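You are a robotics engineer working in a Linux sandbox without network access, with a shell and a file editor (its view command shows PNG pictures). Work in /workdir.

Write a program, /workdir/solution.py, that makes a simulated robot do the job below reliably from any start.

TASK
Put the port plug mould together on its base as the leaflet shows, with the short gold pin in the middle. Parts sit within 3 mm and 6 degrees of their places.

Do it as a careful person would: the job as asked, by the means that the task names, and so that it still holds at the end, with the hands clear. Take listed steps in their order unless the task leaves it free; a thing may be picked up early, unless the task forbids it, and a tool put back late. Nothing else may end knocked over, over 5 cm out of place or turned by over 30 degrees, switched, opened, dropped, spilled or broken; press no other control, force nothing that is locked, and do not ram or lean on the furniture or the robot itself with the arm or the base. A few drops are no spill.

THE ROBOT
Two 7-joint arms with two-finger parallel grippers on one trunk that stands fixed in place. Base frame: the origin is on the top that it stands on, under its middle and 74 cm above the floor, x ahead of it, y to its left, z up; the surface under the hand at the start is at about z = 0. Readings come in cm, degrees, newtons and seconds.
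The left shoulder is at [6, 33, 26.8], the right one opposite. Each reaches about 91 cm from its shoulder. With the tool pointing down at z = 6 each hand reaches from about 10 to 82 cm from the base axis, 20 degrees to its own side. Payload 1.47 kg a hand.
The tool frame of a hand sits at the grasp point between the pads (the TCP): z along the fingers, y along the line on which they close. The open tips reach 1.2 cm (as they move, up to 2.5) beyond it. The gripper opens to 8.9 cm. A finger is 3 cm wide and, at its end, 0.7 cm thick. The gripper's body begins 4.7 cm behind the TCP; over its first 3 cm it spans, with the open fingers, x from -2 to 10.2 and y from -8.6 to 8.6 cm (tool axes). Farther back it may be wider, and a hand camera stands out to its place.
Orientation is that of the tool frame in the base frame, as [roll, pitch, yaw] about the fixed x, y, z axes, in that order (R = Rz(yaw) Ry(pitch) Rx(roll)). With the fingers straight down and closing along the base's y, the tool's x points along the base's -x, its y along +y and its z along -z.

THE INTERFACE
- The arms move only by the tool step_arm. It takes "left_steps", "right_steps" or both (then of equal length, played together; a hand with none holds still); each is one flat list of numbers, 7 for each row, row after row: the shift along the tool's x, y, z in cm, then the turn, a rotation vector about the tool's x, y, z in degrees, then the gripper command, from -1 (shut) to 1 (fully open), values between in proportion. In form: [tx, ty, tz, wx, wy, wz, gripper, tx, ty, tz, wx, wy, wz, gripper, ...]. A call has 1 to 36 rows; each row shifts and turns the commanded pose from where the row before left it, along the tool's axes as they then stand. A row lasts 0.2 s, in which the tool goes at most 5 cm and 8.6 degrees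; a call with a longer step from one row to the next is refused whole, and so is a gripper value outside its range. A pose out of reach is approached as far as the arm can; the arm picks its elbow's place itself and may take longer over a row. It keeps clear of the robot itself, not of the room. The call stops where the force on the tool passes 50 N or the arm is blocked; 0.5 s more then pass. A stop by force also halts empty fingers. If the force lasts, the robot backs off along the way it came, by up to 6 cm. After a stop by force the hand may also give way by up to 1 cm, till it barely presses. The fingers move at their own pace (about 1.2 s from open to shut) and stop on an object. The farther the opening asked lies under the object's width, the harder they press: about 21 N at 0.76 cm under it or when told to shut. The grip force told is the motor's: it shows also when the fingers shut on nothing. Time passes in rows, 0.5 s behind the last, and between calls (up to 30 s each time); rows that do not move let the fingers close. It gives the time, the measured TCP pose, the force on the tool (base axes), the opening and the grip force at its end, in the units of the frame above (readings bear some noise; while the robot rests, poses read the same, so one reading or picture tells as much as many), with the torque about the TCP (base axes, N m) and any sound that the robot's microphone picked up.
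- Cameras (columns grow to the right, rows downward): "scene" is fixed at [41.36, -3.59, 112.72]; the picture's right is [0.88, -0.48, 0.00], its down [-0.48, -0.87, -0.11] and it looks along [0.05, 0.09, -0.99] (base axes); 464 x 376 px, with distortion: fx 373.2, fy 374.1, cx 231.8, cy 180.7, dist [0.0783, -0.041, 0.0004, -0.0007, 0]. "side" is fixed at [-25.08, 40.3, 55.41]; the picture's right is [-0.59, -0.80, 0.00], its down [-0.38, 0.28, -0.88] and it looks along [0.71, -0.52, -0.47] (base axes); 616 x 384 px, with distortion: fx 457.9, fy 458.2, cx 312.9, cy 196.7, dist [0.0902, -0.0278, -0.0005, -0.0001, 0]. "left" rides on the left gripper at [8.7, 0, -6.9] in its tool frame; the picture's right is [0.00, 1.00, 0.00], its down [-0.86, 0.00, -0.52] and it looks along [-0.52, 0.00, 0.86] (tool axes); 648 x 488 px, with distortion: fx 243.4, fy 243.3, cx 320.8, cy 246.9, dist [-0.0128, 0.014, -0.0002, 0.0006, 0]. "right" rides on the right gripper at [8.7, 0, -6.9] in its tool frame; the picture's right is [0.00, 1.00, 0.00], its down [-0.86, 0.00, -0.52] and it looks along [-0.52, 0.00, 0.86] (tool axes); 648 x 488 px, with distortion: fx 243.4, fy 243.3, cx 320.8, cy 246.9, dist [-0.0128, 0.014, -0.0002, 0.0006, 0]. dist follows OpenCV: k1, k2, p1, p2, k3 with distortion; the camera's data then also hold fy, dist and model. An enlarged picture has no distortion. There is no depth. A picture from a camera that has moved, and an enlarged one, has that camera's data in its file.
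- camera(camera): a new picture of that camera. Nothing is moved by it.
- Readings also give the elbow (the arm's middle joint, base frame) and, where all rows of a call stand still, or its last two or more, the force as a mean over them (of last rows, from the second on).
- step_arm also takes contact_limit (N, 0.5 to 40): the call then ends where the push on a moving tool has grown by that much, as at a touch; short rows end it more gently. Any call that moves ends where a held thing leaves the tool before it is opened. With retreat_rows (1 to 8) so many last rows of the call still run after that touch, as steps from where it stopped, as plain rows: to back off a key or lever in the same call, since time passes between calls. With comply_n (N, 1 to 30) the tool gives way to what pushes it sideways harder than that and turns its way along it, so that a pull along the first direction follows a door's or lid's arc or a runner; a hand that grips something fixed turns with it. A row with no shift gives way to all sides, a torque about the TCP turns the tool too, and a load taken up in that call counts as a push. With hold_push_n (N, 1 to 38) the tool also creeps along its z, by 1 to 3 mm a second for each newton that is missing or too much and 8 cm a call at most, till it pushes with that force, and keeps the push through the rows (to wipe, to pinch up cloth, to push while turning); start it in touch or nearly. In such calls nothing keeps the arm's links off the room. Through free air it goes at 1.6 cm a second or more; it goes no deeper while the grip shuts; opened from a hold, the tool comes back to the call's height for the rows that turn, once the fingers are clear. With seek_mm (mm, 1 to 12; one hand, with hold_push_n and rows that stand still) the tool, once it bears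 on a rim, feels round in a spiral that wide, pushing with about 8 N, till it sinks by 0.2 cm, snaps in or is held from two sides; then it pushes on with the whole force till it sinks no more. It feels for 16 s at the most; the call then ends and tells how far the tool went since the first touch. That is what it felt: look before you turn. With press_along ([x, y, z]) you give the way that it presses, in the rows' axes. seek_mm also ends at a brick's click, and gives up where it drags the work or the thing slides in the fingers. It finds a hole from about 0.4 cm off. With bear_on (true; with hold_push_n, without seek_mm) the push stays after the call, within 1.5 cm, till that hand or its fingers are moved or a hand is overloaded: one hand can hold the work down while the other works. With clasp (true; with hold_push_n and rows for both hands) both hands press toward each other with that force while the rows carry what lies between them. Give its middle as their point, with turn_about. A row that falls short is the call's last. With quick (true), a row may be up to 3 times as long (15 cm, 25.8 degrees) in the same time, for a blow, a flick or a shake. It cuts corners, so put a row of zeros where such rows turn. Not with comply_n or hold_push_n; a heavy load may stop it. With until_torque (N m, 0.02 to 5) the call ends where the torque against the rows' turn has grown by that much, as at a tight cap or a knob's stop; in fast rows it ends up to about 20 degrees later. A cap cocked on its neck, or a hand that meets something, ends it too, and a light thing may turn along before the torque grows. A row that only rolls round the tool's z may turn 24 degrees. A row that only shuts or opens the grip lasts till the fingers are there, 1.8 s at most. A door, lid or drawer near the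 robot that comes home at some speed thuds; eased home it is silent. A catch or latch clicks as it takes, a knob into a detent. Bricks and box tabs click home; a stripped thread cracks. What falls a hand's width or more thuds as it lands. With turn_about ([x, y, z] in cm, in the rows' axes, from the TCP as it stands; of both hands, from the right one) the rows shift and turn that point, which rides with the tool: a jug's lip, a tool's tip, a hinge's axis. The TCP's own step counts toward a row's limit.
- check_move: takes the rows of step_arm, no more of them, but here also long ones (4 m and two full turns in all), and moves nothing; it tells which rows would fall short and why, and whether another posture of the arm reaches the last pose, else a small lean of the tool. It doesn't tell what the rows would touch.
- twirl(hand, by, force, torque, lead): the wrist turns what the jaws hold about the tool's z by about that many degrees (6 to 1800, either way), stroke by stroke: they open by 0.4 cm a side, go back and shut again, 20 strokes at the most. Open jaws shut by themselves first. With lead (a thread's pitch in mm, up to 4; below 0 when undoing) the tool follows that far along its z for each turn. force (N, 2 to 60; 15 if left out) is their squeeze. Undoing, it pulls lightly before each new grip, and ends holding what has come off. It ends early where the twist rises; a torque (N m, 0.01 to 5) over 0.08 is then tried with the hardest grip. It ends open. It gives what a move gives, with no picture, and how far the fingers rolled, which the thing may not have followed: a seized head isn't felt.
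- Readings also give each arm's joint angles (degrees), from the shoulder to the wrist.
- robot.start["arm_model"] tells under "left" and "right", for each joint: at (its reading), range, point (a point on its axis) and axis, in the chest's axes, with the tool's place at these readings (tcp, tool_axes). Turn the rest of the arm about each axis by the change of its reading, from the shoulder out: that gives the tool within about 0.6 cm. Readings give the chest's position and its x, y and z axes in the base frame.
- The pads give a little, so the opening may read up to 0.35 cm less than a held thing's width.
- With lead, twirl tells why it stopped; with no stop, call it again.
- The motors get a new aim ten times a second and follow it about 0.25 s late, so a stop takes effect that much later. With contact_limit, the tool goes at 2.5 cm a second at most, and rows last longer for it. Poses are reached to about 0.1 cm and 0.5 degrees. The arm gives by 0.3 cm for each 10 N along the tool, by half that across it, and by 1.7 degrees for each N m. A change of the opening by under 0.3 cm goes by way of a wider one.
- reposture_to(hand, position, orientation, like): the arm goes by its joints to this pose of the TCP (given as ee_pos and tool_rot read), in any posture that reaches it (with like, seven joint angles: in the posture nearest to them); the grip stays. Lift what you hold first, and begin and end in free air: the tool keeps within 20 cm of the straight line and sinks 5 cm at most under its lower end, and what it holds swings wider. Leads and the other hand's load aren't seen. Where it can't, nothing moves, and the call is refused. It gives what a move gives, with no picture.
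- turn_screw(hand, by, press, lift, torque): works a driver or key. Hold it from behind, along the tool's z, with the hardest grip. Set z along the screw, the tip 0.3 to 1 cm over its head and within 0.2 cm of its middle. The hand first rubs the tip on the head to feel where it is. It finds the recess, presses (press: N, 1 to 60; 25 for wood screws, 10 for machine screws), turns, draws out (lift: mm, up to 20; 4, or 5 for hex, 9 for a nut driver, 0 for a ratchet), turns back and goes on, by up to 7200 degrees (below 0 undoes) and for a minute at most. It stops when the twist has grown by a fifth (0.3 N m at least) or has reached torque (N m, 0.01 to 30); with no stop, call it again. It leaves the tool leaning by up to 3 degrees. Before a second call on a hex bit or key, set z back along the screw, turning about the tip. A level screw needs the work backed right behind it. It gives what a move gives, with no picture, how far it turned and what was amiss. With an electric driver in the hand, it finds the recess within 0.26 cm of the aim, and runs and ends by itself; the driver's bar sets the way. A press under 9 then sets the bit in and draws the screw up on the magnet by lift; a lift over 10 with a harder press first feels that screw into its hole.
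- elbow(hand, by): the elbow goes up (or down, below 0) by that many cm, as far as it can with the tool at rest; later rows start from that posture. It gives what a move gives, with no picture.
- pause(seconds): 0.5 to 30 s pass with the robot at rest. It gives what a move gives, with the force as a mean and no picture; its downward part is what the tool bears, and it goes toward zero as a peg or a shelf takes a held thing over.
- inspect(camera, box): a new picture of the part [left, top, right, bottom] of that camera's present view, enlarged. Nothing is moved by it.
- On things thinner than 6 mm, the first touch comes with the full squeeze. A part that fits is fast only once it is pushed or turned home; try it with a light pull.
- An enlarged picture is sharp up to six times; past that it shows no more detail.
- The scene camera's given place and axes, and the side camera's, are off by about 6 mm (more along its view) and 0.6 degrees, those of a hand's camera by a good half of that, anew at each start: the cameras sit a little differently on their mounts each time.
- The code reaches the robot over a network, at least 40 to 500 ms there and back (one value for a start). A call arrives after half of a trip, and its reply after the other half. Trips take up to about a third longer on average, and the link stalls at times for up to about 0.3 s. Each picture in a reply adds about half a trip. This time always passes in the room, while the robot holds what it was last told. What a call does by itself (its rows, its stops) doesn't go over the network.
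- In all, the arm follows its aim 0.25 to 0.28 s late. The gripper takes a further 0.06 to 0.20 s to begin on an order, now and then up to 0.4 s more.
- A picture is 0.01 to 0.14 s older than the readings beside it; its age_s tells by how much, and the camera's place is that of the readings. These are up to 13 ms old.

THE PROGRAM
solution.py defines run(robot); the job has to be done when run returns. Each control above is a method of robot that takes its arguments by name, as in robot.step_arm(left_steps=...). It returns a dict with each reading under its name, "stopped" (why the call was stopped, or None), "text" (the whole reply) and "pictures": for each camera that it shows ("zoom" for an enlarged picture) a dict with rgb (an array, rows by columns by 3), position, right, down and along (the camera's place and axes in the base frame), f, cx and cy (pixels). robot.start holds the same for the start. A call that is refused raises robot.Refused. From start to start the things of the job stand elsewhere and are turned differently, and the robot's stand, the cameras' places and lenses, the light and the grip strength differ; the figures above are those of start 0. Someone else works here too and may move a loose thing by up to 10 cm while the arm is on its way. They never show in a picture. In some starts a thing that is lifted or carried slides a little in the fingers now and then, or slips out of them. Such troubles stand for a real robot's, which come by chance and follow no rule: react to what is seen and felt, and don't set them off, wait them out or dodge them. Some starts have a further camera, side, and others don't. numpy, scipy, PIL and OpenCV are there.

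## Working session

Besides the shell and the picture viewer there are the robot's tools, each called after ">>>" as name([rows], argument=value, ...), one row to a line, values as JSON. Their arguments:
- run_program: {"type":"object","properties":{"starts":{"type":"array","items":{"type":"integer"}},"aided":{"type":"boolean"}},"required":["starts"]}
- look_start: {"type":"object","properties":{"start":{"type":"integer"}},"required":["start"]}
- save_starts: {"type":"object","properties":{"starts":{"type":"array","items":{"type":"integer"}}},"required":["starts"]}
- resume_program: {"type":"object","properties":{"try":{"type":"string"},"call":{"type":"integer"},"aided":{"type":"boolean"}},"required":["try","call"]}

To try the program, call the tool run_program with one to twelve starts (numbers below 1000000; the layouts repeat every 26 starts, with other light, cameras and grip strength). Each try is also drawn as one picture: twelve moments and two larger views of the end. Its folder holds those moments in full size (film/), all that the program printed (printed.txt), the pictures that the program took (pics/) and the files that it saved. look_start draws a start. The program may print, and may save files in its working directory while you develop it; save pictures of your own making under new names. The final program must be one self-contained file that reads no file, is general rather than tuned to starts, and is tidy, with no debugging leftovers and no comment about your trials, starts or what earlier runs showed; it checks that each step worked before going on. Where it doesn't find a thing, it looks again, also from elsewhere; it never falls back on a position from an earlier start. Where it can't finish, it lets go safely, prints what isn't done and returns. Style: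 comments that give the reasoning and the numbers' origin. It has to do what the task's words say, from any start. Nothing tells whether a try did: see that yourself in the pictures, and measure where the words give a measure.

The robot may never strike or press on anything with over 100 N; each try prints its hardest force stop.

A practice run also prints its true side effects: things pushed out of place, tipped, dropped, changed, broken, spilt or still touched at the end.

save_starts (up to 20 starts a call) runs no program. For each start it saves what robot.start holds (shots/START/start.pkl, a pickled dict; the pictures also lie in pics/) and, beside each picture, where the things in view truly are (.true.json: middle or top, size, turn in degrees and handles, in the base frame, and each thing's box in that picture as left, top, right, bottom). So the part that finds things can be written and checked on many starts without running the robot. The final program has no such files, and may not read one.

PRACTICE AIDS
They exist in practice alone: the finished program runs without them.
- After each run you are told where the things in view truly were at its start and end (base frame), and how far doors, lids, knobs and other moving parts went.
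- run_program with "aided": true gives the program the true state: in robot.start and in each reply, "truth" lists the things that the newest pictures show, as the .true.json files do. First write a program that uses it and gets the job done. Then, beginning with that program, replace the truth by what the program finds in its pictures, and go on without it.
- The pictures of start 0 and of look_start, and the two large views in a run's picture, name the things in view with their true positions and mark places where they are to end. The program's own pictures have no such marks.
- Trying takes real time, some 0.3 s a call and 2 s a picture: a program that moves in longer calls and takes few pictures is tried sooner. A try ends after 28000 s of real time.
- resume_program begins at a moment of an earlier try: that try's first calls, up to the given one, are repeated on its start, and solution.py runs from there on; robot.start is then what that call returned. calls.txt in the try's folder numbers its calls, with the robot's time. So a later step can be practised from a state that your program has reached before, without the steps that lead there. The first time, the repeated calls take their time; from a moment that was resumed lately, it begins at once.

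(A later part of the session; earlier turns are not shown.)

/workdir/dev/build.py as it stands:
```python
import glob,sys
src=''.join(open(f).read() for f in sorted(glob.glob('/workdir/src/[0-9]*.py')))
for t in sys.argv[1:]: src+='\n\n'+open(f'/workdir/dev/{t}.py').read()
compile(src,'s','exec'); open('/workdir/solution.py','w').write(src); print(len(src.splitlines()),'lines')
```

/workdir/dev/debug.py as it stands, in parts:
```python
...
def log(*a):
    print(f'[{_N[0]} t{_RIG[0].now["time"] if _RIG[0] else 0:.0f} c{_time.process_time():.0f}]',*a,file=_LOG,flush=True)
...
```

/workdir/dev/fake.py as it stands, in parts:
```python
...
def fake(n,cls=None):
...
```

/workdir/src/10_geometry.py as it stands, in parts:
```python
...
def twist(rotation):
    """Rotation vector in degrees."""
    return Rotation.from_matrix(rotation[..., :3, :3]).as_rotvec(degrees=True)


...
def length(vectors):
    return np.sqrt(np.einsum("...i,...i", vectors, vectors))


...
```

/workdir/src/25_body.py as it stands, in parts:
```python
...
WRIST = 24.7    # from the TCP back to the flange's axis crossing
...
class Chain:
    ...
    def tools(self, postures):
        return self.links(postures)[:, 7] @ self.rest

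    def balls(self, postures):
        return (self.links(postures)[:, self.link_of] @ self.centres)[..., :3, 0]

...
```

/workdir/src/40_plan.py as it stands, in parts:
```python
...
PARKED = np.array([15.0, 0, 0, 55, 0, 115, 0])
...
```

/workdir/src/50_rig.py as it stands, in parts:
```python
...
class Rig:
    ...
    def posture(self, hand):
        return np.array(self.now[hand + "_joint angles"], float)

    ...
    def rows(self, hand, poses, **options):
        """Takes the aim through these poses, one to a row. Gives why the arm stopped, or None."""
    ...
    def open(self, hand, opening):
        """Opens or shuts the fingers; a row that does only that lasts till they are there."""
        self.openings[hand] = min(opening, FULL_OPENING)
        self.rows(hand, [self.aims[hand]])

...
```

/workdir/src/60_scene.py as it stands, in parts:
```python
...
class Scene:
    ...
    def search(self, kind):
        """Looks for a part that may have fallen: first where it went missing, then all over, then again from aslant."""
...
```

```bash
cd /workdir; export OMP_NUM_THREADS=1; cat > tmp/t66.py <<'E'
exec(open('/workdir/dev/fake.py').read())
import re
s=fake(17); rows=[]
for f in sorted(glob.glob('/workdir/runs/02[3-9]_*/log.txt')):
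    for l in open(f):
        m=re.search(r'swing (.) x(\d+) .* q \[(.*?)\] dq \[(.*?)\] F \[.*?\] w \S+ (.*)',l)
        if m and not m[5].strip():
            ch=s.rig.chains['left' if m[1]=='l' else 'right']; q=np.array(m[3].split(),float); dq=np.array(m[4].split(),float)
            d=length(ch.balls(q[None])[0]-ch.balls((q-dq)[None])[0]); rows.append((d[ch.link_of<=2].max(),d[ch.link_of>2].max(),q,dq,f[14:27],l[:6]))
D=np.array([r[:2] for r in rows]); print(len(D)); print(np.percentile(D,[50,90,99,99.9,100],axis=0))
for r in sorted(rows,key=lambda r:-r[1])[:25]: print(round(r[0],1),round(r[1],1),r[2].astype(int),r[3].astype(int),r[4:])
E
python3 tmp/t66.py; grep -v " fit " runs/027_start2018/log.txt | grep -E "^\[(68[5-9]|69[0-9]|70[0-3]) " | grep -v "reply" | cut -c1-330; grep -B3 -A3 leant runs/022_start1024/log.txt | cut -c1-330
```

```text
4596
[[ 0.244  0.216]
 [ 0.977  0.739]
 [ 2.365  1.08 ]
 [ 4.415  3.507]
 [16.379 23.745]]
16.4 23.7 [-62 -36 -29  77  44 116 -60] [-63  24 -11  -4  52  16 -39] ('027_start2018', '[700 t')
15.1 22.2 [ 29 -40 -14 109  54 128 -84] [-58  20  14  -5  25  30 -29] ('026_start2006', '[272 t')
7.1 21.4 [ -93  -43  -23   98 -174  -93 -126] [   4   29   -6  -22 -176 -191 -186] ('027_start2018', '[689 t')
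1.9 3.8 [150 -76 -43 156 -43 109  -8] [-5  5  2  1  2 -5 -4] ('025_start1063', '[399 t')
1.9 3.8 [150 -76 -42 156 -43 109  -7] [-5  5  2  1  2 -5 -4] ('027_start2025', '[408 t')
1.8 3.3 [144 -62 -40 161 -30  92  22] [-5  4  4  1  3 -3 -4] ('023_start1018', '[741 t')
1.3 2.8 [   4  -59   43  152   44   93 -148] [ 4  4 -2  1 -2 -4  3] ('025_start1059', '[943 t')
1.4 2.6 [116 -76   2 156 -11  93  62] [-5  0  2  0  3 -1 -4] ('026_start2006', '[245 t')
1.2 2.6 [   8  -67   43  158   52   91 -121] [ 4  3 -2  0 -2 -4  2] ('025_start1059', '[991 t')
1.2 2.5 [ -10  -47   42  150   45   96 -151] [ 5  3 -3  0 -2 -3  3] ('025_start1059', '[946 t')
1.1 2.4 [   5  -58   43  152   44   92 -147] [ 4  3 -2  0 -2 -3  3] ('025_start1059', '[931 t')
1.1 2.4 [   7  -56   43  152   44   90 -146] [ 4  3 -2  1 -2 -3  3] ('025_start1059', '[978 t')
1.0 2.2 [ -10  -46   42  150   45   95 -150] [ 4  3 -3  0 -2 -3  3] ('025_start1059', '[934 t')
1.2 2.2 [113 -86 -19 156 -14  95 -24] [-4  1  1  0  2 -1 -3] ('027_start2009', '[224 t')
1.0 2.2 [  -8  -45   42  150   45   94 -149] [ 4  3 -3  0 -2 -3  3] ('025_start1059', '[981 t')
1.0 2.2 [  -4  -44   42  152   45   92 -150] [ 4  3 -3  0 -2 -3  2] ('025_start1059', '[994 t')
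1.4 2.0 [101 -39 -49 101 -21  94 -26] [-4  3  1  0  3 -1 -3] ('027_start2009', '[228 t')
1.0 2.0 [143 -87 -44 156 -44 119   6] [ 3 -2 -1  0 -1  2  2] ('027_start2019', '[490 t')
0.9 1.9 [  10  -56   17  164   29   95 -150] [ 4  1 -3  0 -2 -2  2] ('025_start1057', '[431 t')
1.0 1.7 [104 -56   2 149  -6  74  30] [-4  0  2  0  2  0 -3] ('025_start1058', '[492 t')
1.2 1.7 [159 -37 -41  53 -25 111 -17] [-4  2 -2  1  5 -1 -2] ('027_start2018', '[1165 ')
0.9 1.6 [ 57  38  73 100 -38  71  90] [ 1 -3 -2  1  3 -2 -2] ('027_start2018', '[434 t')
1.0 1.6 [-100  -38   -4  151   44   74 -137] [ 5  0 -4  0 -2 -2  2] ('027_start2018', '[680 t')
1.0 1.6 [152 -31  18  90 -26 118 -12] [-6 -1  3  0  2 -2 -3] ('027_start2018', '[408 t')
0.8 1.6 [104 -78   1 149  -5  74  30] [-3  0  1  0  3  0 -3] ('025_start1058', '[491 t')
[685 t1028 c153] swing r x1 (11.44,-70.70,31.92 yaw-176.5 lean26.9) off [ 0.01 -0.01  0.01] q [-88 -37   0 143  18  53  82] dq [ 1  0  0  0 -1  0  1] F [0.3, 0.3, 0.2] w 2.38 
[686 t1029 c153] swing r x1 (11.41,-69.80,17.34 yaw177.5 lean15.2) off [-0.01  0.06 -0.06] q [-87 -15  -2 144  18  52  82] dq [ 2  0 -2  0 -1  0  0] F [-1.0, 0.3, 0.1] w 2.38 
[689 t1037 c154] swing r x1 (-3.66,-45.49,52.14 yaw-166.7 lean36.8) off [ 0.    0.02 -0.01] q [ -93  -43  -23   98 -174  -93 -126] dq [   4   29   -6  -22 -176 -191 -186] F [-1.4, 0.2, 1.2] w 2.38 
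[690 t1037 c154] REFUSED reposture_to it found no way there; nothing moved [-76. -39.  -7. 129. -97. -20. -10.]
[693 t1042 c154] swing r x3 (21.32,-67.47,59.16 yaw38.8 lean83.6) off [0. 0. 0.] q [ -74  -41  -12  121 -127  -32  -12] dq [ -14   -7  -22  -40 -108  -84 -117] F [-3.8, 2.6, -1.7] w 2.57 stopped (right hand): the force on the tool passed its limit at 60 N (the readings are from after the stop); the commanded pose is now the meas
[693 t1042 c154] swing r x4 (21.32,-67.47,59.16 yaw38.8 lean83.6) off [0. 0. 0.] q [ -74  -41  -12  121 -127  -32  -12] dq [ -14   -7  -22  -40 -108  -84 -117] F [-3.8, 2.6, -1.7] w 2.57 stopped (right hand): the force on the tool passed its limit at 60 N (the readings are from after the stop); the commanded pose is now the meas
[694 t1043 c154] swing r x1 (19.21,-60.19,66.19 yaw27.9 lean85.1) off [-0.03  0.03 -0.01] q [ -75  -53  -12  120 -127  -33  -12] dq [-1  0  0  0  1 -1  0] F [0.2, 0.1, -0.4] w 3.15 
[696 t1048 c154] swing r x2 (12.18,-70.05,17.89 yaw-2.4 lean49.8) off [ 0.03 -0.03  0.03] q [-101   -6   -5  140   51   71 -133] dq [ 5  0 -5  0 -1  0  0] F [-0.7, -0.3, -0.7] w 3.15 
[698 t1050 c156] EXAMINE close spacer block (19.98,-71.42,0.01 yaw-45.0 lean9.3) 0.63 2 foot 0
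[699 t1055 c157] swing r x1 (-2.10,-69.15,42.02 yaw-11.4 lean32.3) off [-0.02  0.04  0.06] q [-103  -23  -16  113   26   89 -104] dq [ 4 -1 -3  0 -1 -1  1] F [0.1, 0.4, 0.2] w 3.15 
[700 t1057 c157] swing r x1 (12.25,-50.51,71.78 yaw2.7 lean56.6) off [ 0.01 -0.02  0.02] q [-62 -36 -29  77  44 116 -60] dq [-63  24 -11  -4  52  16 -39] F [0.0, -0.2, -0.6] w 3.15 
[701 t1058 c157] swing r x1 (30.14,-52.34,56.26 yaw-12.3 lean40.3) off [0. 0. 0.] q [-37 -30 -20  98  31 102 -41] dq [-55 -11 -20 -42  31  28 -41] F [-1.2, 1.4, -1.7] w 3.15 stopped (right hand): the force on the tool passed its limit at 50 N (the readings are from after the stop); the commanded pose is now the measured one
[702 t1060 c157] swing r x1 (28.00,-50.69,58.89 yaw-10.8 lean42.6) off [0.04 0.03 0.  ] q [-36 -36 -20  98  30 102 -40] dq [ 2  0  0  0 -1  0  1] F [-0.4, 0.5, 0.0] w 3.15 
[703 t1061 c157] swing r x1 (45.27,-22.41,59.05 yaw15.1 lean10.0) off [ 0.05  0.07 -0.06] q [ 14   0   1  55   0 115   0] dq [-1  0  1  0  0  0  0] F [0.0, 0.8, 0.2] w 3.15 
[613 t909 c202] fit ejector_pin [613] (5.75,-49.08,-0.20 yaw-153.7 lean70.4) d [ 0.01 -0.15  0.13] [-1.72 -2.19 -2.81] share 0.59 n49
[613 t909 c202] EXAMINE wide ejector pin (6.99,-47.78,1.61 yaw57.6 lean40.7) 1.21 1
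[613 t909 c203] ODD ejector pin (8.49,-26.61,1.24 yaw-20.0 lean73.5) 1.27
[614 t909 c253]   reply {'the right upper arm leant on something, up to 92 N': '', 'hardest press of base, trunk or arm so far': '49 N', 'stops so far': 1}
[614 t943 c253] swing r x1 (-20.52,-26.06,13.27 yaw124.0 lean30.2) off [0. 0. 0.] q [ -94   20 -115  141   29   80    8] dq [ 67  90 -90   3  42  10 -28] F [-0.4, 0.2, -0.9] w 1.54 stopped (right hand): the arm was blocked (upper arm on something outside); the commanded pose is now the measured one
[614 t943 c321] NOTE FOUND []
[614 t943 c321] NOTE TRUTH ejector pin [51.6, 0.6, 5.8] tilt 0 yaw -180.0 [2.4, 9.2]
```

```bash
cd /workdir; export OMP_NUM_THREADS=1; cat > tmp/t67.py <<'E'
exec(open('/workdir/dev/fake.py').read())
s=fake(17); ch=s.rig.chains['right']
a=np.array([122,-19,20,33,17,119,-3.]); g=np.array([126,-28,-18,94,-60,86,58.]); b=np.array([121,-27,13,57,-2,103,6.])
print('planned'); 
for u in np.linspace(0,1,7): T=ch.tools((a+u*(g-a))[None])[0]; print(round(u,2),T[:3,3].round(1),twist(T).round())
print('real'); 
for u in (0,.5,1,1.25,1.5,2,2.54,3): T=ch.tools((a+u*(b-a))[None])[0]; print(u,(a+u*(b-a)).round(),T[:3,3].round(1),twist(T).round())
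E
python3 tmp/t67.py; grep -h REFUSED runs/02[2-9]_*/log.txt | sed 's/^\[[^]]*\]//' | sort | uniq -c | sort -rn | cut -c1-200 | head -40; ls runs/027_start2019/ ; head -c 600 runs/027_start2019/calls.txt
```

```text
planned
0.0 [-17.4 -31.1  78.8] [ -22. -134.  -14.]
0.17 [-15.2 -20.7  77.6] [ -55. -127.  -19.]
0.33 [-10.1 -11.5  75.6] [ -83. -115.  -27.]
0.5 [-3.1 -4.1 73.2] [-106.  -98.  -36.]
0.67 [ 4.8  1.3 70.6] [-123.  -80.  -48.]
0.83 [12.7  4.9 67.8] [-133.  -63.  -61.]
1.0 [19.7  7.4 64.8] [-137.  -49.  -74.]
real
0 [122. -19.  20.  33.  17. 119.  -3.] [-17.4 -31.1  78.8] [ -22. -134.  -14.]
0.5 [122. -23.  16.  45.   8. 111.   2.] [-16.9 -24.   78.2] [ -42. -129.  -21.]
1 [121. -27.  13.  57.  -2. 103.   6.] [-14.4 -17.1  77.1] [ -60. -122.  -29.]
1.25 [121. -29.  11.  63.  -7.  99.   8.] [-12.6 -13.9  76.4] [ -67. -119.  -34.]
1.5 [120. -31.  10.  69. -12.  95.  10.] [-10.5 -11.   75.5] [ -74. -115.  -39.]
2 [120. -35.   6.  81. -21.  87.  15.] [-5.8 -5.9 73.4] [ -85. -107.  -49.]
2.54 [119. -39.   2.  94. -31.  78.  20.] [-0.6 -1.6 70.6] [ -92. -100.  -60.]
3 [119. -43.  -1. 105. -40.  71.  24.] [ 3.3  1.2 67.6] [-95. -96. -69.]
      3  REFUSED reposture_to it found no way there; nothing moved [  33.   10.    7.  121.  -45.   30. -105.]
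      2  REFUSED reposture_to it found no way there; nothing moved [134. -72. -44.  35.  79. 160.  31.]
      2  REFUSED reposture_to it found no way there; nothing moved [ 59.  -4.  -1. 155. -50. -21.  32.]
      2  REFUSED reposture_to it found no way there; nothing moved [  75. -104.   -6.  169.  -27.   12.   57.]
      1  REFUSED reposture_to it found no way there; nothing moved [34. 23. -0. 87.  9. 78. 31.]
      1  REFUSED reposture_to it found no way there; nothing moved [34. 23. -0. 87.  9. 77. 31.]
      1  REFUSED reposture_to it found no way there; nothing moved [33. 22. -0. 88.  9. 77. 30.]
      1  REFUSED reposture_to it found no way there; nothing moved [33. 22. -0. 88.  8. 77. 30.]
      1  REFUSED reposture_to it found no way there; nothing moved [30. 36.  0. 67. 15. 98. 29.]
      1  REFUSED reposture_to it found no way there; nothing moved [112. -74.  59.  82.  -8.  59. -19.]
      1  REFUSED reposture_to it found no way there; nothing moved [11. 55. -2. 46. 13. 80. 46.]
      1  REFUSED reposture_to it found no way there; nothing moved [-76. -39.  -7. 129. -97. -20. -10.]
      1  REFUSED reposture_to it found no way there; nothing moved [ 47.  38. -11.  57.  14.  75.  72.]
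      1  REFUSED reposture_to it found no way there; nothing moved [ 47.  34. -78.  57.  13. 104. 160.]
      1  REFUSED reposture_to it found no way there; nothing moved [ 45.  -2.   4. 135. -47.  33. -94.]
      1  REFUSED reposture_to it found no way there; nothing moved [ 29.  48. -13.  65.   6.  42.  71.]
      1  REFUSED reposture_to it found no way there; nothing moved [ 27.  47. -13.  67.   8.  43.  67.]
      1  REFUSED reposture_to it found no way there; nothing moved [ 27.  47. -12.  67.   8.  42.  67.]
      1  REFUSED reposture_to it found no way there; nothing moved [ 27.  39. -12.  67.   8.  42.  67.]
      1  REFUSED reposture_to it found no way there; nothing moved [ 27.  31. -13.  66.   8.  43.  68.]
      1  REFUSED reposture_to it found no way there; nothing moved [ 21.  45.  -0.  54. -25.  93. -56.]
      1  REFUSED reposture_to it found no way there; nothing moved [ 15.   0.   0.  55.   0. 115.   0.]
      1  REFUSED reposture_to it found no way there; nothing moved [ 11.  18.  -3. 108.  41.  63.  66.]
      1  REFUSED reposture_to it found no way there; nothing moved [ 10. -12.  -1. 161. -21. -25.  11.]
      1  REFUSED reposture_to it found no way there; nothing moved [ -20.   28.   -1.  102.   48.   91. -138.]
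      1  REFUSED reposture_to it found no way there; nothing moved [  9.  -6.  -0. 105.   4.  89.   8.]
      1  REFUSED reposture_to it found no way there; nothing moved [  33.   11.    7.  121.  -45.   30. -105.]
      1  REFUSED reposture_to it found no way there; nothing moved [  32.   10.    7.  123.  -45.   30. -105.]
      1  REFUSED reposture_to it found no way there; nothing moved [  32.   10.    7.  123.  -44.   30. -106.]
      1  REFUSED reposture_to it found no way there; nothing moved [  31.   10.    7.  121.  -37.   31. -113.]
calls.txt
film
film.png
fits
log.txt
pics
printed.txt
solution.py
1 8.3 s reposture_to
2 9.1 s step_arm
3 11.8 s reposture_to
4 12.9 s pause
5 13.0 s inspect
6 14.6 s reposture_to
7 15.7 s pause
8 15.7 s inspect
9 17.4 s reposture_to
10 18.5 s pause
11 18.5 s inspect
12 20.0 s reposture_to
13 21.0 s pause
14 21.1 s inspect
15 22.8 s reposture_to
16 23.9 s pause
17 23.9 s inspect
18 25.4 s reposture_to
19 26.5 s pause
20 26.6 s inspect
21 30.9 s reposture_to
22 31.7 s step_arm
23 34.1 s reposture_to
24 35.2 s pause
25 35.2 s inspect
26 36.9 s reposture_to
27 38.0 s pause
28 38.0 s inspect
29 40.3 s reposture_to
30 41.4 s pause
31 41.4 s inspect
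32 42.7 s repo
```

```bash
cd /workdir; cat > dev/exp10.py <<'E'
def run(robot):
    rig=Rig(robot); job=None
    def go(h,q,note=''):
        q=np.array(q,float); ch=rig.chains[h]; T=ch.tools(q[None])[0]; t=rig.now['time']; q0=rig.posture(h)
        try: rig.now=robot.reposture_to(hand=h,position=T[:3,3].tolist(),like=q.tolist(),orientation=Rotation.from_matrix(T[:3,:3]).as_euler('xyz',degrees=True).tolist())
        except robot.Refused as e: print(note,'REFUSED',q.round(),e); return
        print(note,q.round().astype(int),'dq',(rig.posture(h)-q).round().astype(int),'maxstep',np.abs(q-q0).max().round(),'t',round(rig.now['time']-t,2),rig.now['stopped'] or '')
        return rig.now['text']
    def way(h,q,n,note=''):
        for p in np.linspace(rig.posture(h),q,n+1)[1:]: go(h,p,note)
    go('left',PARKED); print(go('right',PARKED)[:1500])
    a=[122,-19,20,33,17,119,-3]; g=[126,-28,-18,94,-60,86,58]
    way('right',a,3,'to a')
    print(go('right',g,'A->G')[:400]); go('right',a,'G->A')
    way('right',g,2,'half'); way('right',a,2,'half back')
    way('right',g,6,'sixth'); way('right',PARKED,3,'park')
    b=[-103,-23,-16,113,26,89,-104]; c=[1,-60,-18,81,-8,100,-21]
    way('right',[15,-23,-16,113,26,89,-104],2,'pre'); way('right',b,4,'to b'); print(go('right',c,'B->C')[:400]); way('right',b,4,'back'); way('right',c,6,'sixth')
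E
python3 dev/build.py exp10
```

```text
2606 lines
```

>>> run_program(starts=[2], aided=true)

```text
start 2: the program ran to its end; ended at 61 s after 37 calls; force stops 0; side effects: none; picture: runs/028_start2/film.png
truly, at the start (base frame, cm): ejector plate middle [15.1, 3.7, 0.6], turned -86.0 degrees; retainer plate middle [10.1, -10.5, 0.5], turned -107.0 degrees; core plate middle [37.5, 13.9, 0.9], turned 22.0 degrees; cavity plate middle [45.0, -15.6, 1.1], turned -162.0 degrees; cover plate middle [27.7, 2.4, 0.6], turned 7.0 degrees; sprue puller middle [70.5, 14.4, 5.4], turned 10.0 degrees; spacer block middle [51.2, 15.9, 2.3], turned 154.0 degrees; ejector pin middle [66.1, 13.6, 6.0], turned 10.0 degrees; return spring middle [83.2, -8.6, 1.2], turned 155.0 degrees; core insert middle [69.0, 5.9, 1.0], turned -159.0 degrees; spacer block middle [64.3, -1.4, 2.3], turned -98.0 degrees; ejector pin middle [74.9, 15.2, 6.0], turned 10.0 degrees; return spring middle [56.4, -12.5, 1.2], turned -46.0 degrees; core insert middle [63.0, 6.2, 1.0], turned 128.0 degrees; sprue bush middle [73.2, -6.3, 2.3], turned 162.0 degrees; locating ring middle [62.8, -8.8, 0.6], turned -161.0 degrees
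truly, at the end (base frame, cm): ejector plate middle [15.1, 3.7, 0.6], turned -86.0 degrees; retainer plate middle [10.1, -10.5, 0.5], turned -107.0 degrees; core plate middle [37.5, 13.9, 0.9], turned 22.0 degrees; cavity plate middle [45.0, -15.6, 1.1], turned -162.0 degrees; cover plate middle [27.7, 2.4, 0.6], turned 7.0 degrees; sprue puller middle [70.5, 14.4, 5.4], turned 10.0 degrees; spacer block middle [51.2, 15.9, 2.3], turned 154.0 degrees; ejector pin middle [66.1, 13.6, 6.0], turned 10.0 degrees; return spring middle [83.2, -8.6, 1.2], turned 155.0 degrees; core insert middle [69.0, 5.9, 1.0], turned -159.0 degrees; spacer block middle [64.3, -1.4, 2.3], turned -98.0 degrees; ejector pin middle [74.9, 15.2, 6.0], turned 10.0 degrees; return spring middle [56.4, -12.5, 1.2], turned -46.0 degrees; core insert middle [63.0, 6.2, 1.0], turned 128.0 degrees; sprue bush middle [73.2, -6.3, 2.3], turned 162.0 degrees; locating ring middle [62.8, -8.8, 0.6], turned -161.0 degrees
  94 -60  86  58] dq [-6  1  3  0  3 -2 -1] maxstep 17.0 t 1.1 
park [ 85 -18 -10  81 -38  94  38] dq [-4  0  2  0  1 -1 -1] maxstep 35.0 t 1.6 
park [ 50  -9  -5  68 -19 105  19] dq [-2  0  1  0  1  0  0] maxstep 31.0 t 1.5 
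park [ 15   0   0  55   0 115   0] dq [ 20   0 -20   0   0   0   0] maxstep 33.0 t 1.5 
pre [ 25 -12 -18  84  13 102 -52] dq [ 1  0 -1  0  0  0  0] maxstep 52.0 t 1.8 
pre [  15  -23  -16  113   26   89 -104] dq [ 1  0 -1  0  0  0  0] maxstep 52.0 t 1.9 
to b [ -14  -23  -17  113   26   89 -104] dq [ 1  0 -1  0  0  0  0] maxstep 30.0 t 1.5 
to b [ -44  -23  -16  113   26   89 -104] dq [0 0 0 0 0 0 0] maxstep 31.0 t 2.2 
to b [ -73  -23  -16  113   26   89 -104] dq [ 3 -1 -2  0 -1 -1  1] maxstep 30.0 t 1.4 
to b [-103  -23  -16  113   26   89 -104] dq [ 5 -1 -3  0 -2 -1  2] maxstep 33.0 t 1.4 
B->C [  1 -60 -18  81  -8 100 -21] dq [-63  24 -12  -4  52  16 -39] maxstep 99.0 t 2.4 
time: 47.2
left_ee_pos: [45.27, 22.54, 59.1]
left_tool_rot: [-180.0, -10.1, -15.0]
left_force: [0.3, 0.4, -1.1]
left_torque: [-0.02, 0.01, -0.02]
left_gripper_width: 8.87
left_gripper_force: 0.0
left_joint angles: [22.6, -0.1, -7.7, 55.1, 0.0, 114.9, -0.1]
left_elbow: [10.85, 31.75, 56.07]
right_ee_pos: [11.72, -50.24, 71.68]
right_tool_rot: [171.2, -56.2, 3.1]
right_force: [0.6, -0.7, 0.4]
right_
back [-72 -33 -26  86  39 109 -71] dq [ 4 -1 -1  0 -2 -1  2] maxstep 11.0 t 1.8 
back [-83 -30 -23  95  35 102 -82] dq [ 4 -1 -2  0 -2 -1  1] maxstep 14.0 t 1.1 
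back [-93 -26 -19 104  30  96 -93] dq [ 5 -1 -3  0 -1 -1  1] maxstep 14.0 t 1.2 
back [-103  -23  -16  113   26   89 -104] dq [ 4 -1 -3  0 -2  0  1] maxstep 15.0 t 1.1 
sixth [-82 -30 -19 108  19  90 -89] dq [ 4 -1 -2  0 -2 -1  2] maxstep 17.0 t 1.4 
sixth [-65 -36 -19 102  14  92 -76] dq [0 0 0 0 0 0 0] maxstep 13.0 t 1.1 
sixth [-49 -42 -19  97   8  94 -62] dq [-2  1  1  0  1  1 -1] maxstep 17.0 t 1.2 
sixth [-32 -48 -18  92   3  96 -48] dq [-11   3   1   3   4  -1  -8] maxstep 19.0 t 1.2 stopped (right hand): the arm was blocked (forearm on something outside); the commanded pose is now the measured one
sixth [-16 -54 -18  86  -3  98 -35] dq [-30  10   1   8  11  -3 -23] maxstep 27.0 t 1.8 stopped (right hand): the arm was blocked (forearm on something outside); the commanded pose is now the measured one
sixth [  1 -60 -18  81  -8 100 -21] dq [-48  16   2  13  18  -4 -36] maxstep 47.0 t 1.9 stopped (right hand): the arm was blocked (forearm on something outside); the commanded pose is now the measured one
```

```bash
cd /workdir; grep -v -E "^(left|right)_|^chest" runs/028_start2/printed.txt | cut -c1-220 | head -40
```

```text
 [ 15   0   0  55   0 115   0] dq [ 8  0 -8  0  0  0  0] maxstep 142.0 t 3.6 
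 [ 15   0   0  55   0 115   0] dq [ 9  0 -9  0  0  0  0] maxstep 155.0 t 3.9 
time: 7.5
to a [ 57  -6   1  48   6 116  -1] dq [-2  0  2  0  0  0  0] maxstep 33.0 t 1.4 
to a [ 89 -13  10  40  11 118  -2] dq [-4  0  2  0  2  0 -1] maxstep 35.0 t 1.7 
to a [122 -19  20  33  17 119  -3] dq [-2 -2 -4  2  4 -1  0] maxstep 37.0 t 1.4 
A->G [126 -28 -18  94 -60  86  58] dq [-7  1  3  0  4 -3 -2] maxstep 82.0 t 2.4 
time: 14.4
G->A [122 -19  20  33  17 119  -3] dq [-1 -2 -4  3  4 -2 -1] maxstep 73.0 t 2.3 
half [124 -25  -1  65 -20 102  27] dq [-6  0  2  0  4  0 -2] maxstep 40.0 t 1.5 
half [126 -28 -18  94 -60  86  58] dq [-7  1  3  0  3 -2 -1] maxstep 44.0 t 1.7 
half back [121 -23   3  64 -20 101  27] dq [-5  0  2  0  3 -1 -2] maxstep 37.0 t 1.7 
half back [122 -19  20  33  17 119  -3] dq [ 1 -2 -4  3  3 -2  0] maxstep 34.0 t 1.6 
sixth [123 -22  10  46   6 112   7] dq [-4 -1  0  1  4  0 -2] maxstep 13.0 t 1.1 
sixth [124 -23   5  55  -7 107  17] dq [-5  0  1  0  3  0 -2] maxstep 17.0 t 1.1 
sixth [124 -24  -1  65 -20 102  27] dq [-6  0  2  0  4 -1 -2] maxstep 17.0 t 1.1 
sixth [125 -26  -7  75 -33  96  38] dq [-6  0  2  0  3 -1 -2] maxstep 17.0 t 1.3 
sixth [125 -27 -12  84 -47  91  48] dq [-7  1  3  0  4 -2 -2] maxstep 17.0 t 1.1 
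sixth [126 -28 -18  94 -60  86  58] dq [-6  1  3  0  3 -2 -1] maxstep 17.0 t 1.1 
park [ 85 -18 -10  81 -38  94  38] dq [-4  0  2  0  1 -1 -1] maxstep 35.0 t 1.6 
park [ 50  -9  -5  68 -19 105  19] dq [-2  0  1  0  1  0  0] maxstep 31.0 t 1.5 
park [ 15   0   0  55   0 115   0] dq [ 20   0 -20   0   0   0   0] maxstep 33.0 t 1.5 
pre [ 25 -12 -18  84  13 102 -52] dq [ 1  0 -1  0  0  0  0] maxstep 52.0 t 1.8 
pre [  15  -23  -16  113   26   89 -104] dq [ 1  0 -1  0  0  0  0] maxstep 52.0 t 1.9 
to b [ -14  -23  -17  113   26   89 -104] dq [ 1  0 -1  0  0  0  0] maxstep 30.0 t 1.5 
to b [ -44  -23  -16  113   26   89 -104] dq [0 0 0 0 0 0 0] maxstep 31.0 t 2.2 
to b [ -73  -23  -16  113   26   89 -104] dq [ 3 -1 -2  0 -1 -1  1] maxstep 30.0 t 1.4 
to b [-103  -23  -16  113   26   89 -104] dq [ 5 -1 -3  0 -2 -1  2] maxstep 33.0 t 1.4 
B->C [  1 -60 -18  81  -8 100 -21] dq [-63  24 -12  -4  52  16 -39] maxstep 99.0 t 2.4 
time: 47.2
back [-72 -33 -26  86  39 109 -71] dq [ 4 -1 -1  0 -2 -1  2] maxstep 11.0 t 1.8 
back [-83 -30 -23  95  35 102 -82] dq [ 4 -1 -2  0 -2 -1  1] maxstep 14.0 t 1.1 
back [-93 -26 -19 104  30  96 -93] dq [ 5 -1 -3  0 -1 -1  1] maxstep 14.0 t 1.2 
back [-103  -23  -16  113   26   89 -104] dq [ 4 -1 -3  0 -2  0  1] maxstep 15.0 t 1.1 
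sixth [-82 -30 -19 108  19  90 -89] dq [ 4 -1 -2  0 -2 -1  2] maxstep 17.0 t 1.4 
sixth [-65 -36 -19 102  14  92 -76] dq [0 0 0 0 0 0 0] maxstep 13.0 t 1.1 
sixth [-49 -42 -19  97   8  94 -62] dq [-2  1  1  0  1  1 -1] maxstep 17.0 t 1.2 
sixth [-32 -48 -18  92   3  96 -48] dq [-11   3   1   3   4  -1  -8] maxstep 19.0 t 1.2 stopped (right hand): the arm was blocked (forearm on something outside); the commanded pose is now the measured one
sixth [-16 -54 -18  86  -3  98 -35] dq [-30  10   1   8  11  -3 -23] maxstep 27.0 t 1.8 stopped (right hand): the arm was blocked (forearm on something outside); the commanded pose is now the measured one
sixth [  1 -60 -18  81  -8 100 -21] dq [-48  16   2  13  18  -4 -36] maxstep 47.0 t 1.9 stopped (right hand): the arm was blocked (forearm on something outside); the commanded pose is now the measured one
```

```bash
cd /workdir; export OMP_NUM_THREADS=1; cat > tmp/t66.py <<'E'
exec(open('/workdir/dev/fake.py').read())
import re
s=fake(17); rows=[]
def ahead(ch,q):
    T=ch.tools(q[None])[0]; w=(T[:3,3]-WRIST*T[:3,2]-ch.shoulder)[:2]; c=(ch.balls(q[None])[0][ch.link_of==6][0]-ch.shoulder)[:2]
    a=math.radians((q[0])*ch.side); return c@(math.cos(a),math.sin(a)),length(c)
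for f in sorted(glob.glob('/workdir/runs/02[3-7]_*/log.txt')):
    L=open(f).readlines()
    for i,l in enumerate(L):
        m=re.search(r'swing (.) x(\d+) .* q \[(.*?)\] dq \[(.*?)\] F \[.*?\] w \S+ (.*)',l)
        if m and not m[5].strip():
            ch=s.rig.chains['left' if m[1]=='l' else 'right']; q=np.array(m[3].split(),float); dq=np.array(m[4].split(),float)
            d=length(ch.balls(q[None])[0]-ch.balls((q-dq)[None])[0]); nxt=next((k for k in L[i+1:] if re.search(r'\] (swing|rows|EXAM|ODD|===)',k)),'')
            rows.append((d[ch.link_of>2].max(),*ahead(ch,q-dq),q-dq,f[14:27],l[:6],'contact_limit' in nxt))
A=np.array([r[:3] for r in rows])
for col in (1,2):
  for lo,hi in zip([-99,0,5,10,15,20,25,30,40],[0,5,10,15,20,25,30,40,99]):
    m=(A[:,col]>=lo)&(A[:,col]<hi)
    if m.any(): print(col,lo,hi,m.sum(),'work',sum(r[-1] for r,k in zip(rows,m) if k),np.percentile(A[m,0],[50,90,100]))
for r in sorted(rows,key=lambda r:r[2])[:40]: print(*np.round(r[:3],1),r[3].astype(int),r[4:])
E
python3 tmp/t66.py
```

```text
1 -99 0 25 work 2 [ 0.789 13.627 23.745]
1 0 5 16 work 4 [0.774 3.    3.768]
1 5 10 32 work 3 [0.457 2.541 3.33 ]
1 10 15 35 work 1 [0.75  2.08  2.482]
1 15 20 26 work 13 [0.362 0.844 1.079]
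1 20 25 75 work 15 [0.384 0.773 1.625]
1 25 30 656 work 84 [0.003 0.666 1.634]
1 30 40 1037 work 427 [0.148 0.623 1.031]
1 40 99 2694 work 1086 [0.274 0.762 1.505]
2 0 5 11 work 0 [0.711 1.577 1.577]
2 5 10 25 work 0 [0.269 1.528 2.623]
2 10 15 18 work 0 [ 0.637  1.775 21.383]
2 15 20 30 work 11 [ 0.685  3.373 22.195]
2 20 25 78 work 13 [ 0.491  1.797 23.745]
2 25 30 665 work 85 [0.003 0.666 1.668]
2 30 40 1036 work 429 [0.146 0.62  1.993]
2 40 99 2733 work 1097 [0.277 0.763 1.634]
1.4 -1.2 1.2 [153 -27   0  52  12 119  39] ('027_start2019', '[408 t', False)
0.5 1.7 1.7 [ 84 -19  -1  42   2 154 -59] ('025_start1057', '[621 t', False)
1.6 2.3 2.3 [107 -78   0 149  -8  74  33] ('025_start1058', '[491 t', False)
1.6 2.3 2.3 [107 -78   0 149  -9  74  33] ('027_start2018', '[497 t', False)
0.7 -1.6 2.5 [  75 -104   -6  170  -27   12   57] ('027_start2018', '[407 t', False)
0.7 -1.6 2.5 [  75 -104   -6  170  -27   12   57] ('027_start2018', '[407 t', False)
0.7 -1.6 2.5 [  75 -104   -6  170  -27   12   57] ('027_start2018', '[407 t', False)
0.0 3.0 3.0 [101 -76   0 148  15  87 -96] ('025_start1058', '[321 t', False)
0.8 3.4 3.4 [ 80 -18   0  43   3 155 -60] ('025_start1057', '[640 t', False)
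0.2 -1.1 3.7 [117 -24   8  47  -5 110   6] ('027_start2019', '[429 t', False)
1.2 3.4 5.0 [163 -21  -8  49   4 158 -44] ('027_start2018', '[1182 ', False)
2.6 5.2 5.2 [121 -76   0 156 -14  94  66] ('026_start2006', '[245 t', False)
0.0 6.0 6.0 [ 15 -22   0  55   0 115   0] ('025_start1057', '[111 t', False)
0.7 6.0 6.0 [ 15 -22   0  55   0 115   0] ('027_start2019', '[115 t', False)
0.5 6.0 6.0 [ 14 -22   0  55   0 115   0] ('023_start1015', '[74 t1', False)
0.0 6.0 6.0 [ 14 -22   0  55   0 115   0] ('023_start1022', '[94 t8', False)
0.3 6.0 6.0 [ 15 -22   0  55   0 115   0] ('023_start1018', '[98 t9', False)
0.1 6.0 6.0 [ 15 -22   0  55   0 115   0] ('025_start1054', '[127 t', False)
0.7 6.0 6.0 [ 15 -22   0  55   0 115   0] ('025_start1056', '[22 t3', False)
0.0 6.0 6.0 [ 15 -22   0  55   0 115   0] ('025_start1057', '[121 t', False)
0.0 6.0 6.0 [ 15 -22   0  55   0 115   0] ('025_start1058', '[19 t3', False)
0.0 6.0 6.0 [ 15 -22   0  55   0 115   0] ('025_start1060', '[22 t3', False)
0.0 6.0 6.0 [ 15 -22   0  55   0 115   0] ('026_start2003', '[90 t9', False)
0.0 6.0 6.0 [ 15 -22   0  55   0 115   0] ('026_start2010', '[97 t1', False)
0.0 6.0 6.0 [ 15 -22   0  55   0 115   0] ('026_start2020', '[22 t4', False)
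0.6 6.0 6.0 [ 15 -22   0  55   0 115   0] ('026_start2022', '[19 t3', False)
0.0 6.0 6.0 [ 15 -22   0  55   0 115   0] ('027_start2016', '[111 t', False)
0.0 6.0 6.0 [ 15 -22   0  55   0 115   0] ('027_start2018', '[22 t3', False)
0.2 6.0 6.0 [ 15 -22   0  55   0 115   0] ('027_start2019', '[125 t', False)
0.3 6.6 6.6 [ 15 -22   0  56   0 115   0] ('026_start2006', '[145 t', False)
0.6 -5.6 6.6 [163 -32  -7  54  44 126 -27] ('027_start2018', '[600 t', False)
1.5 -6.1 6.8 [ 65 -33   6  55 -51 111 133] ('027_start2018', '[598 t', False)
1.5 6.9 7.0 [104 -69   2 149  -6  74  30] ('027_start2018', '[501 t', False)
1.6 7.4 7.4 [107 -68   0 149  -8  75  33] ('027_start2018', '[977 t', False)
0.4 -4.8 7.6 [124 -19  20  33  15 119  -3] ('027_start2019', '[426 t', False)
2.2 0.1 9.0 [117 -87 -20 156 -16  96 -21] ('027_start2009', '[224 t', False)
0.8 10.4 10.5 [118 -66   3 165 -25  76 -52] ('025_start1054', '[211 t', False)
0.4 7.7 11.1 [ -74  -53  -12  120 -128  -32  -12] ('027_start2018', '[694 t', False)
0.8 3.0 11.6 [106 -28  20  64  12 139  11] ('027_start2018', '[610 t', False)
0.5 -6.1 12.3 [ 75 -31 -22  54 -13 116   2] ('027_start2018', '[611 t', False)
```

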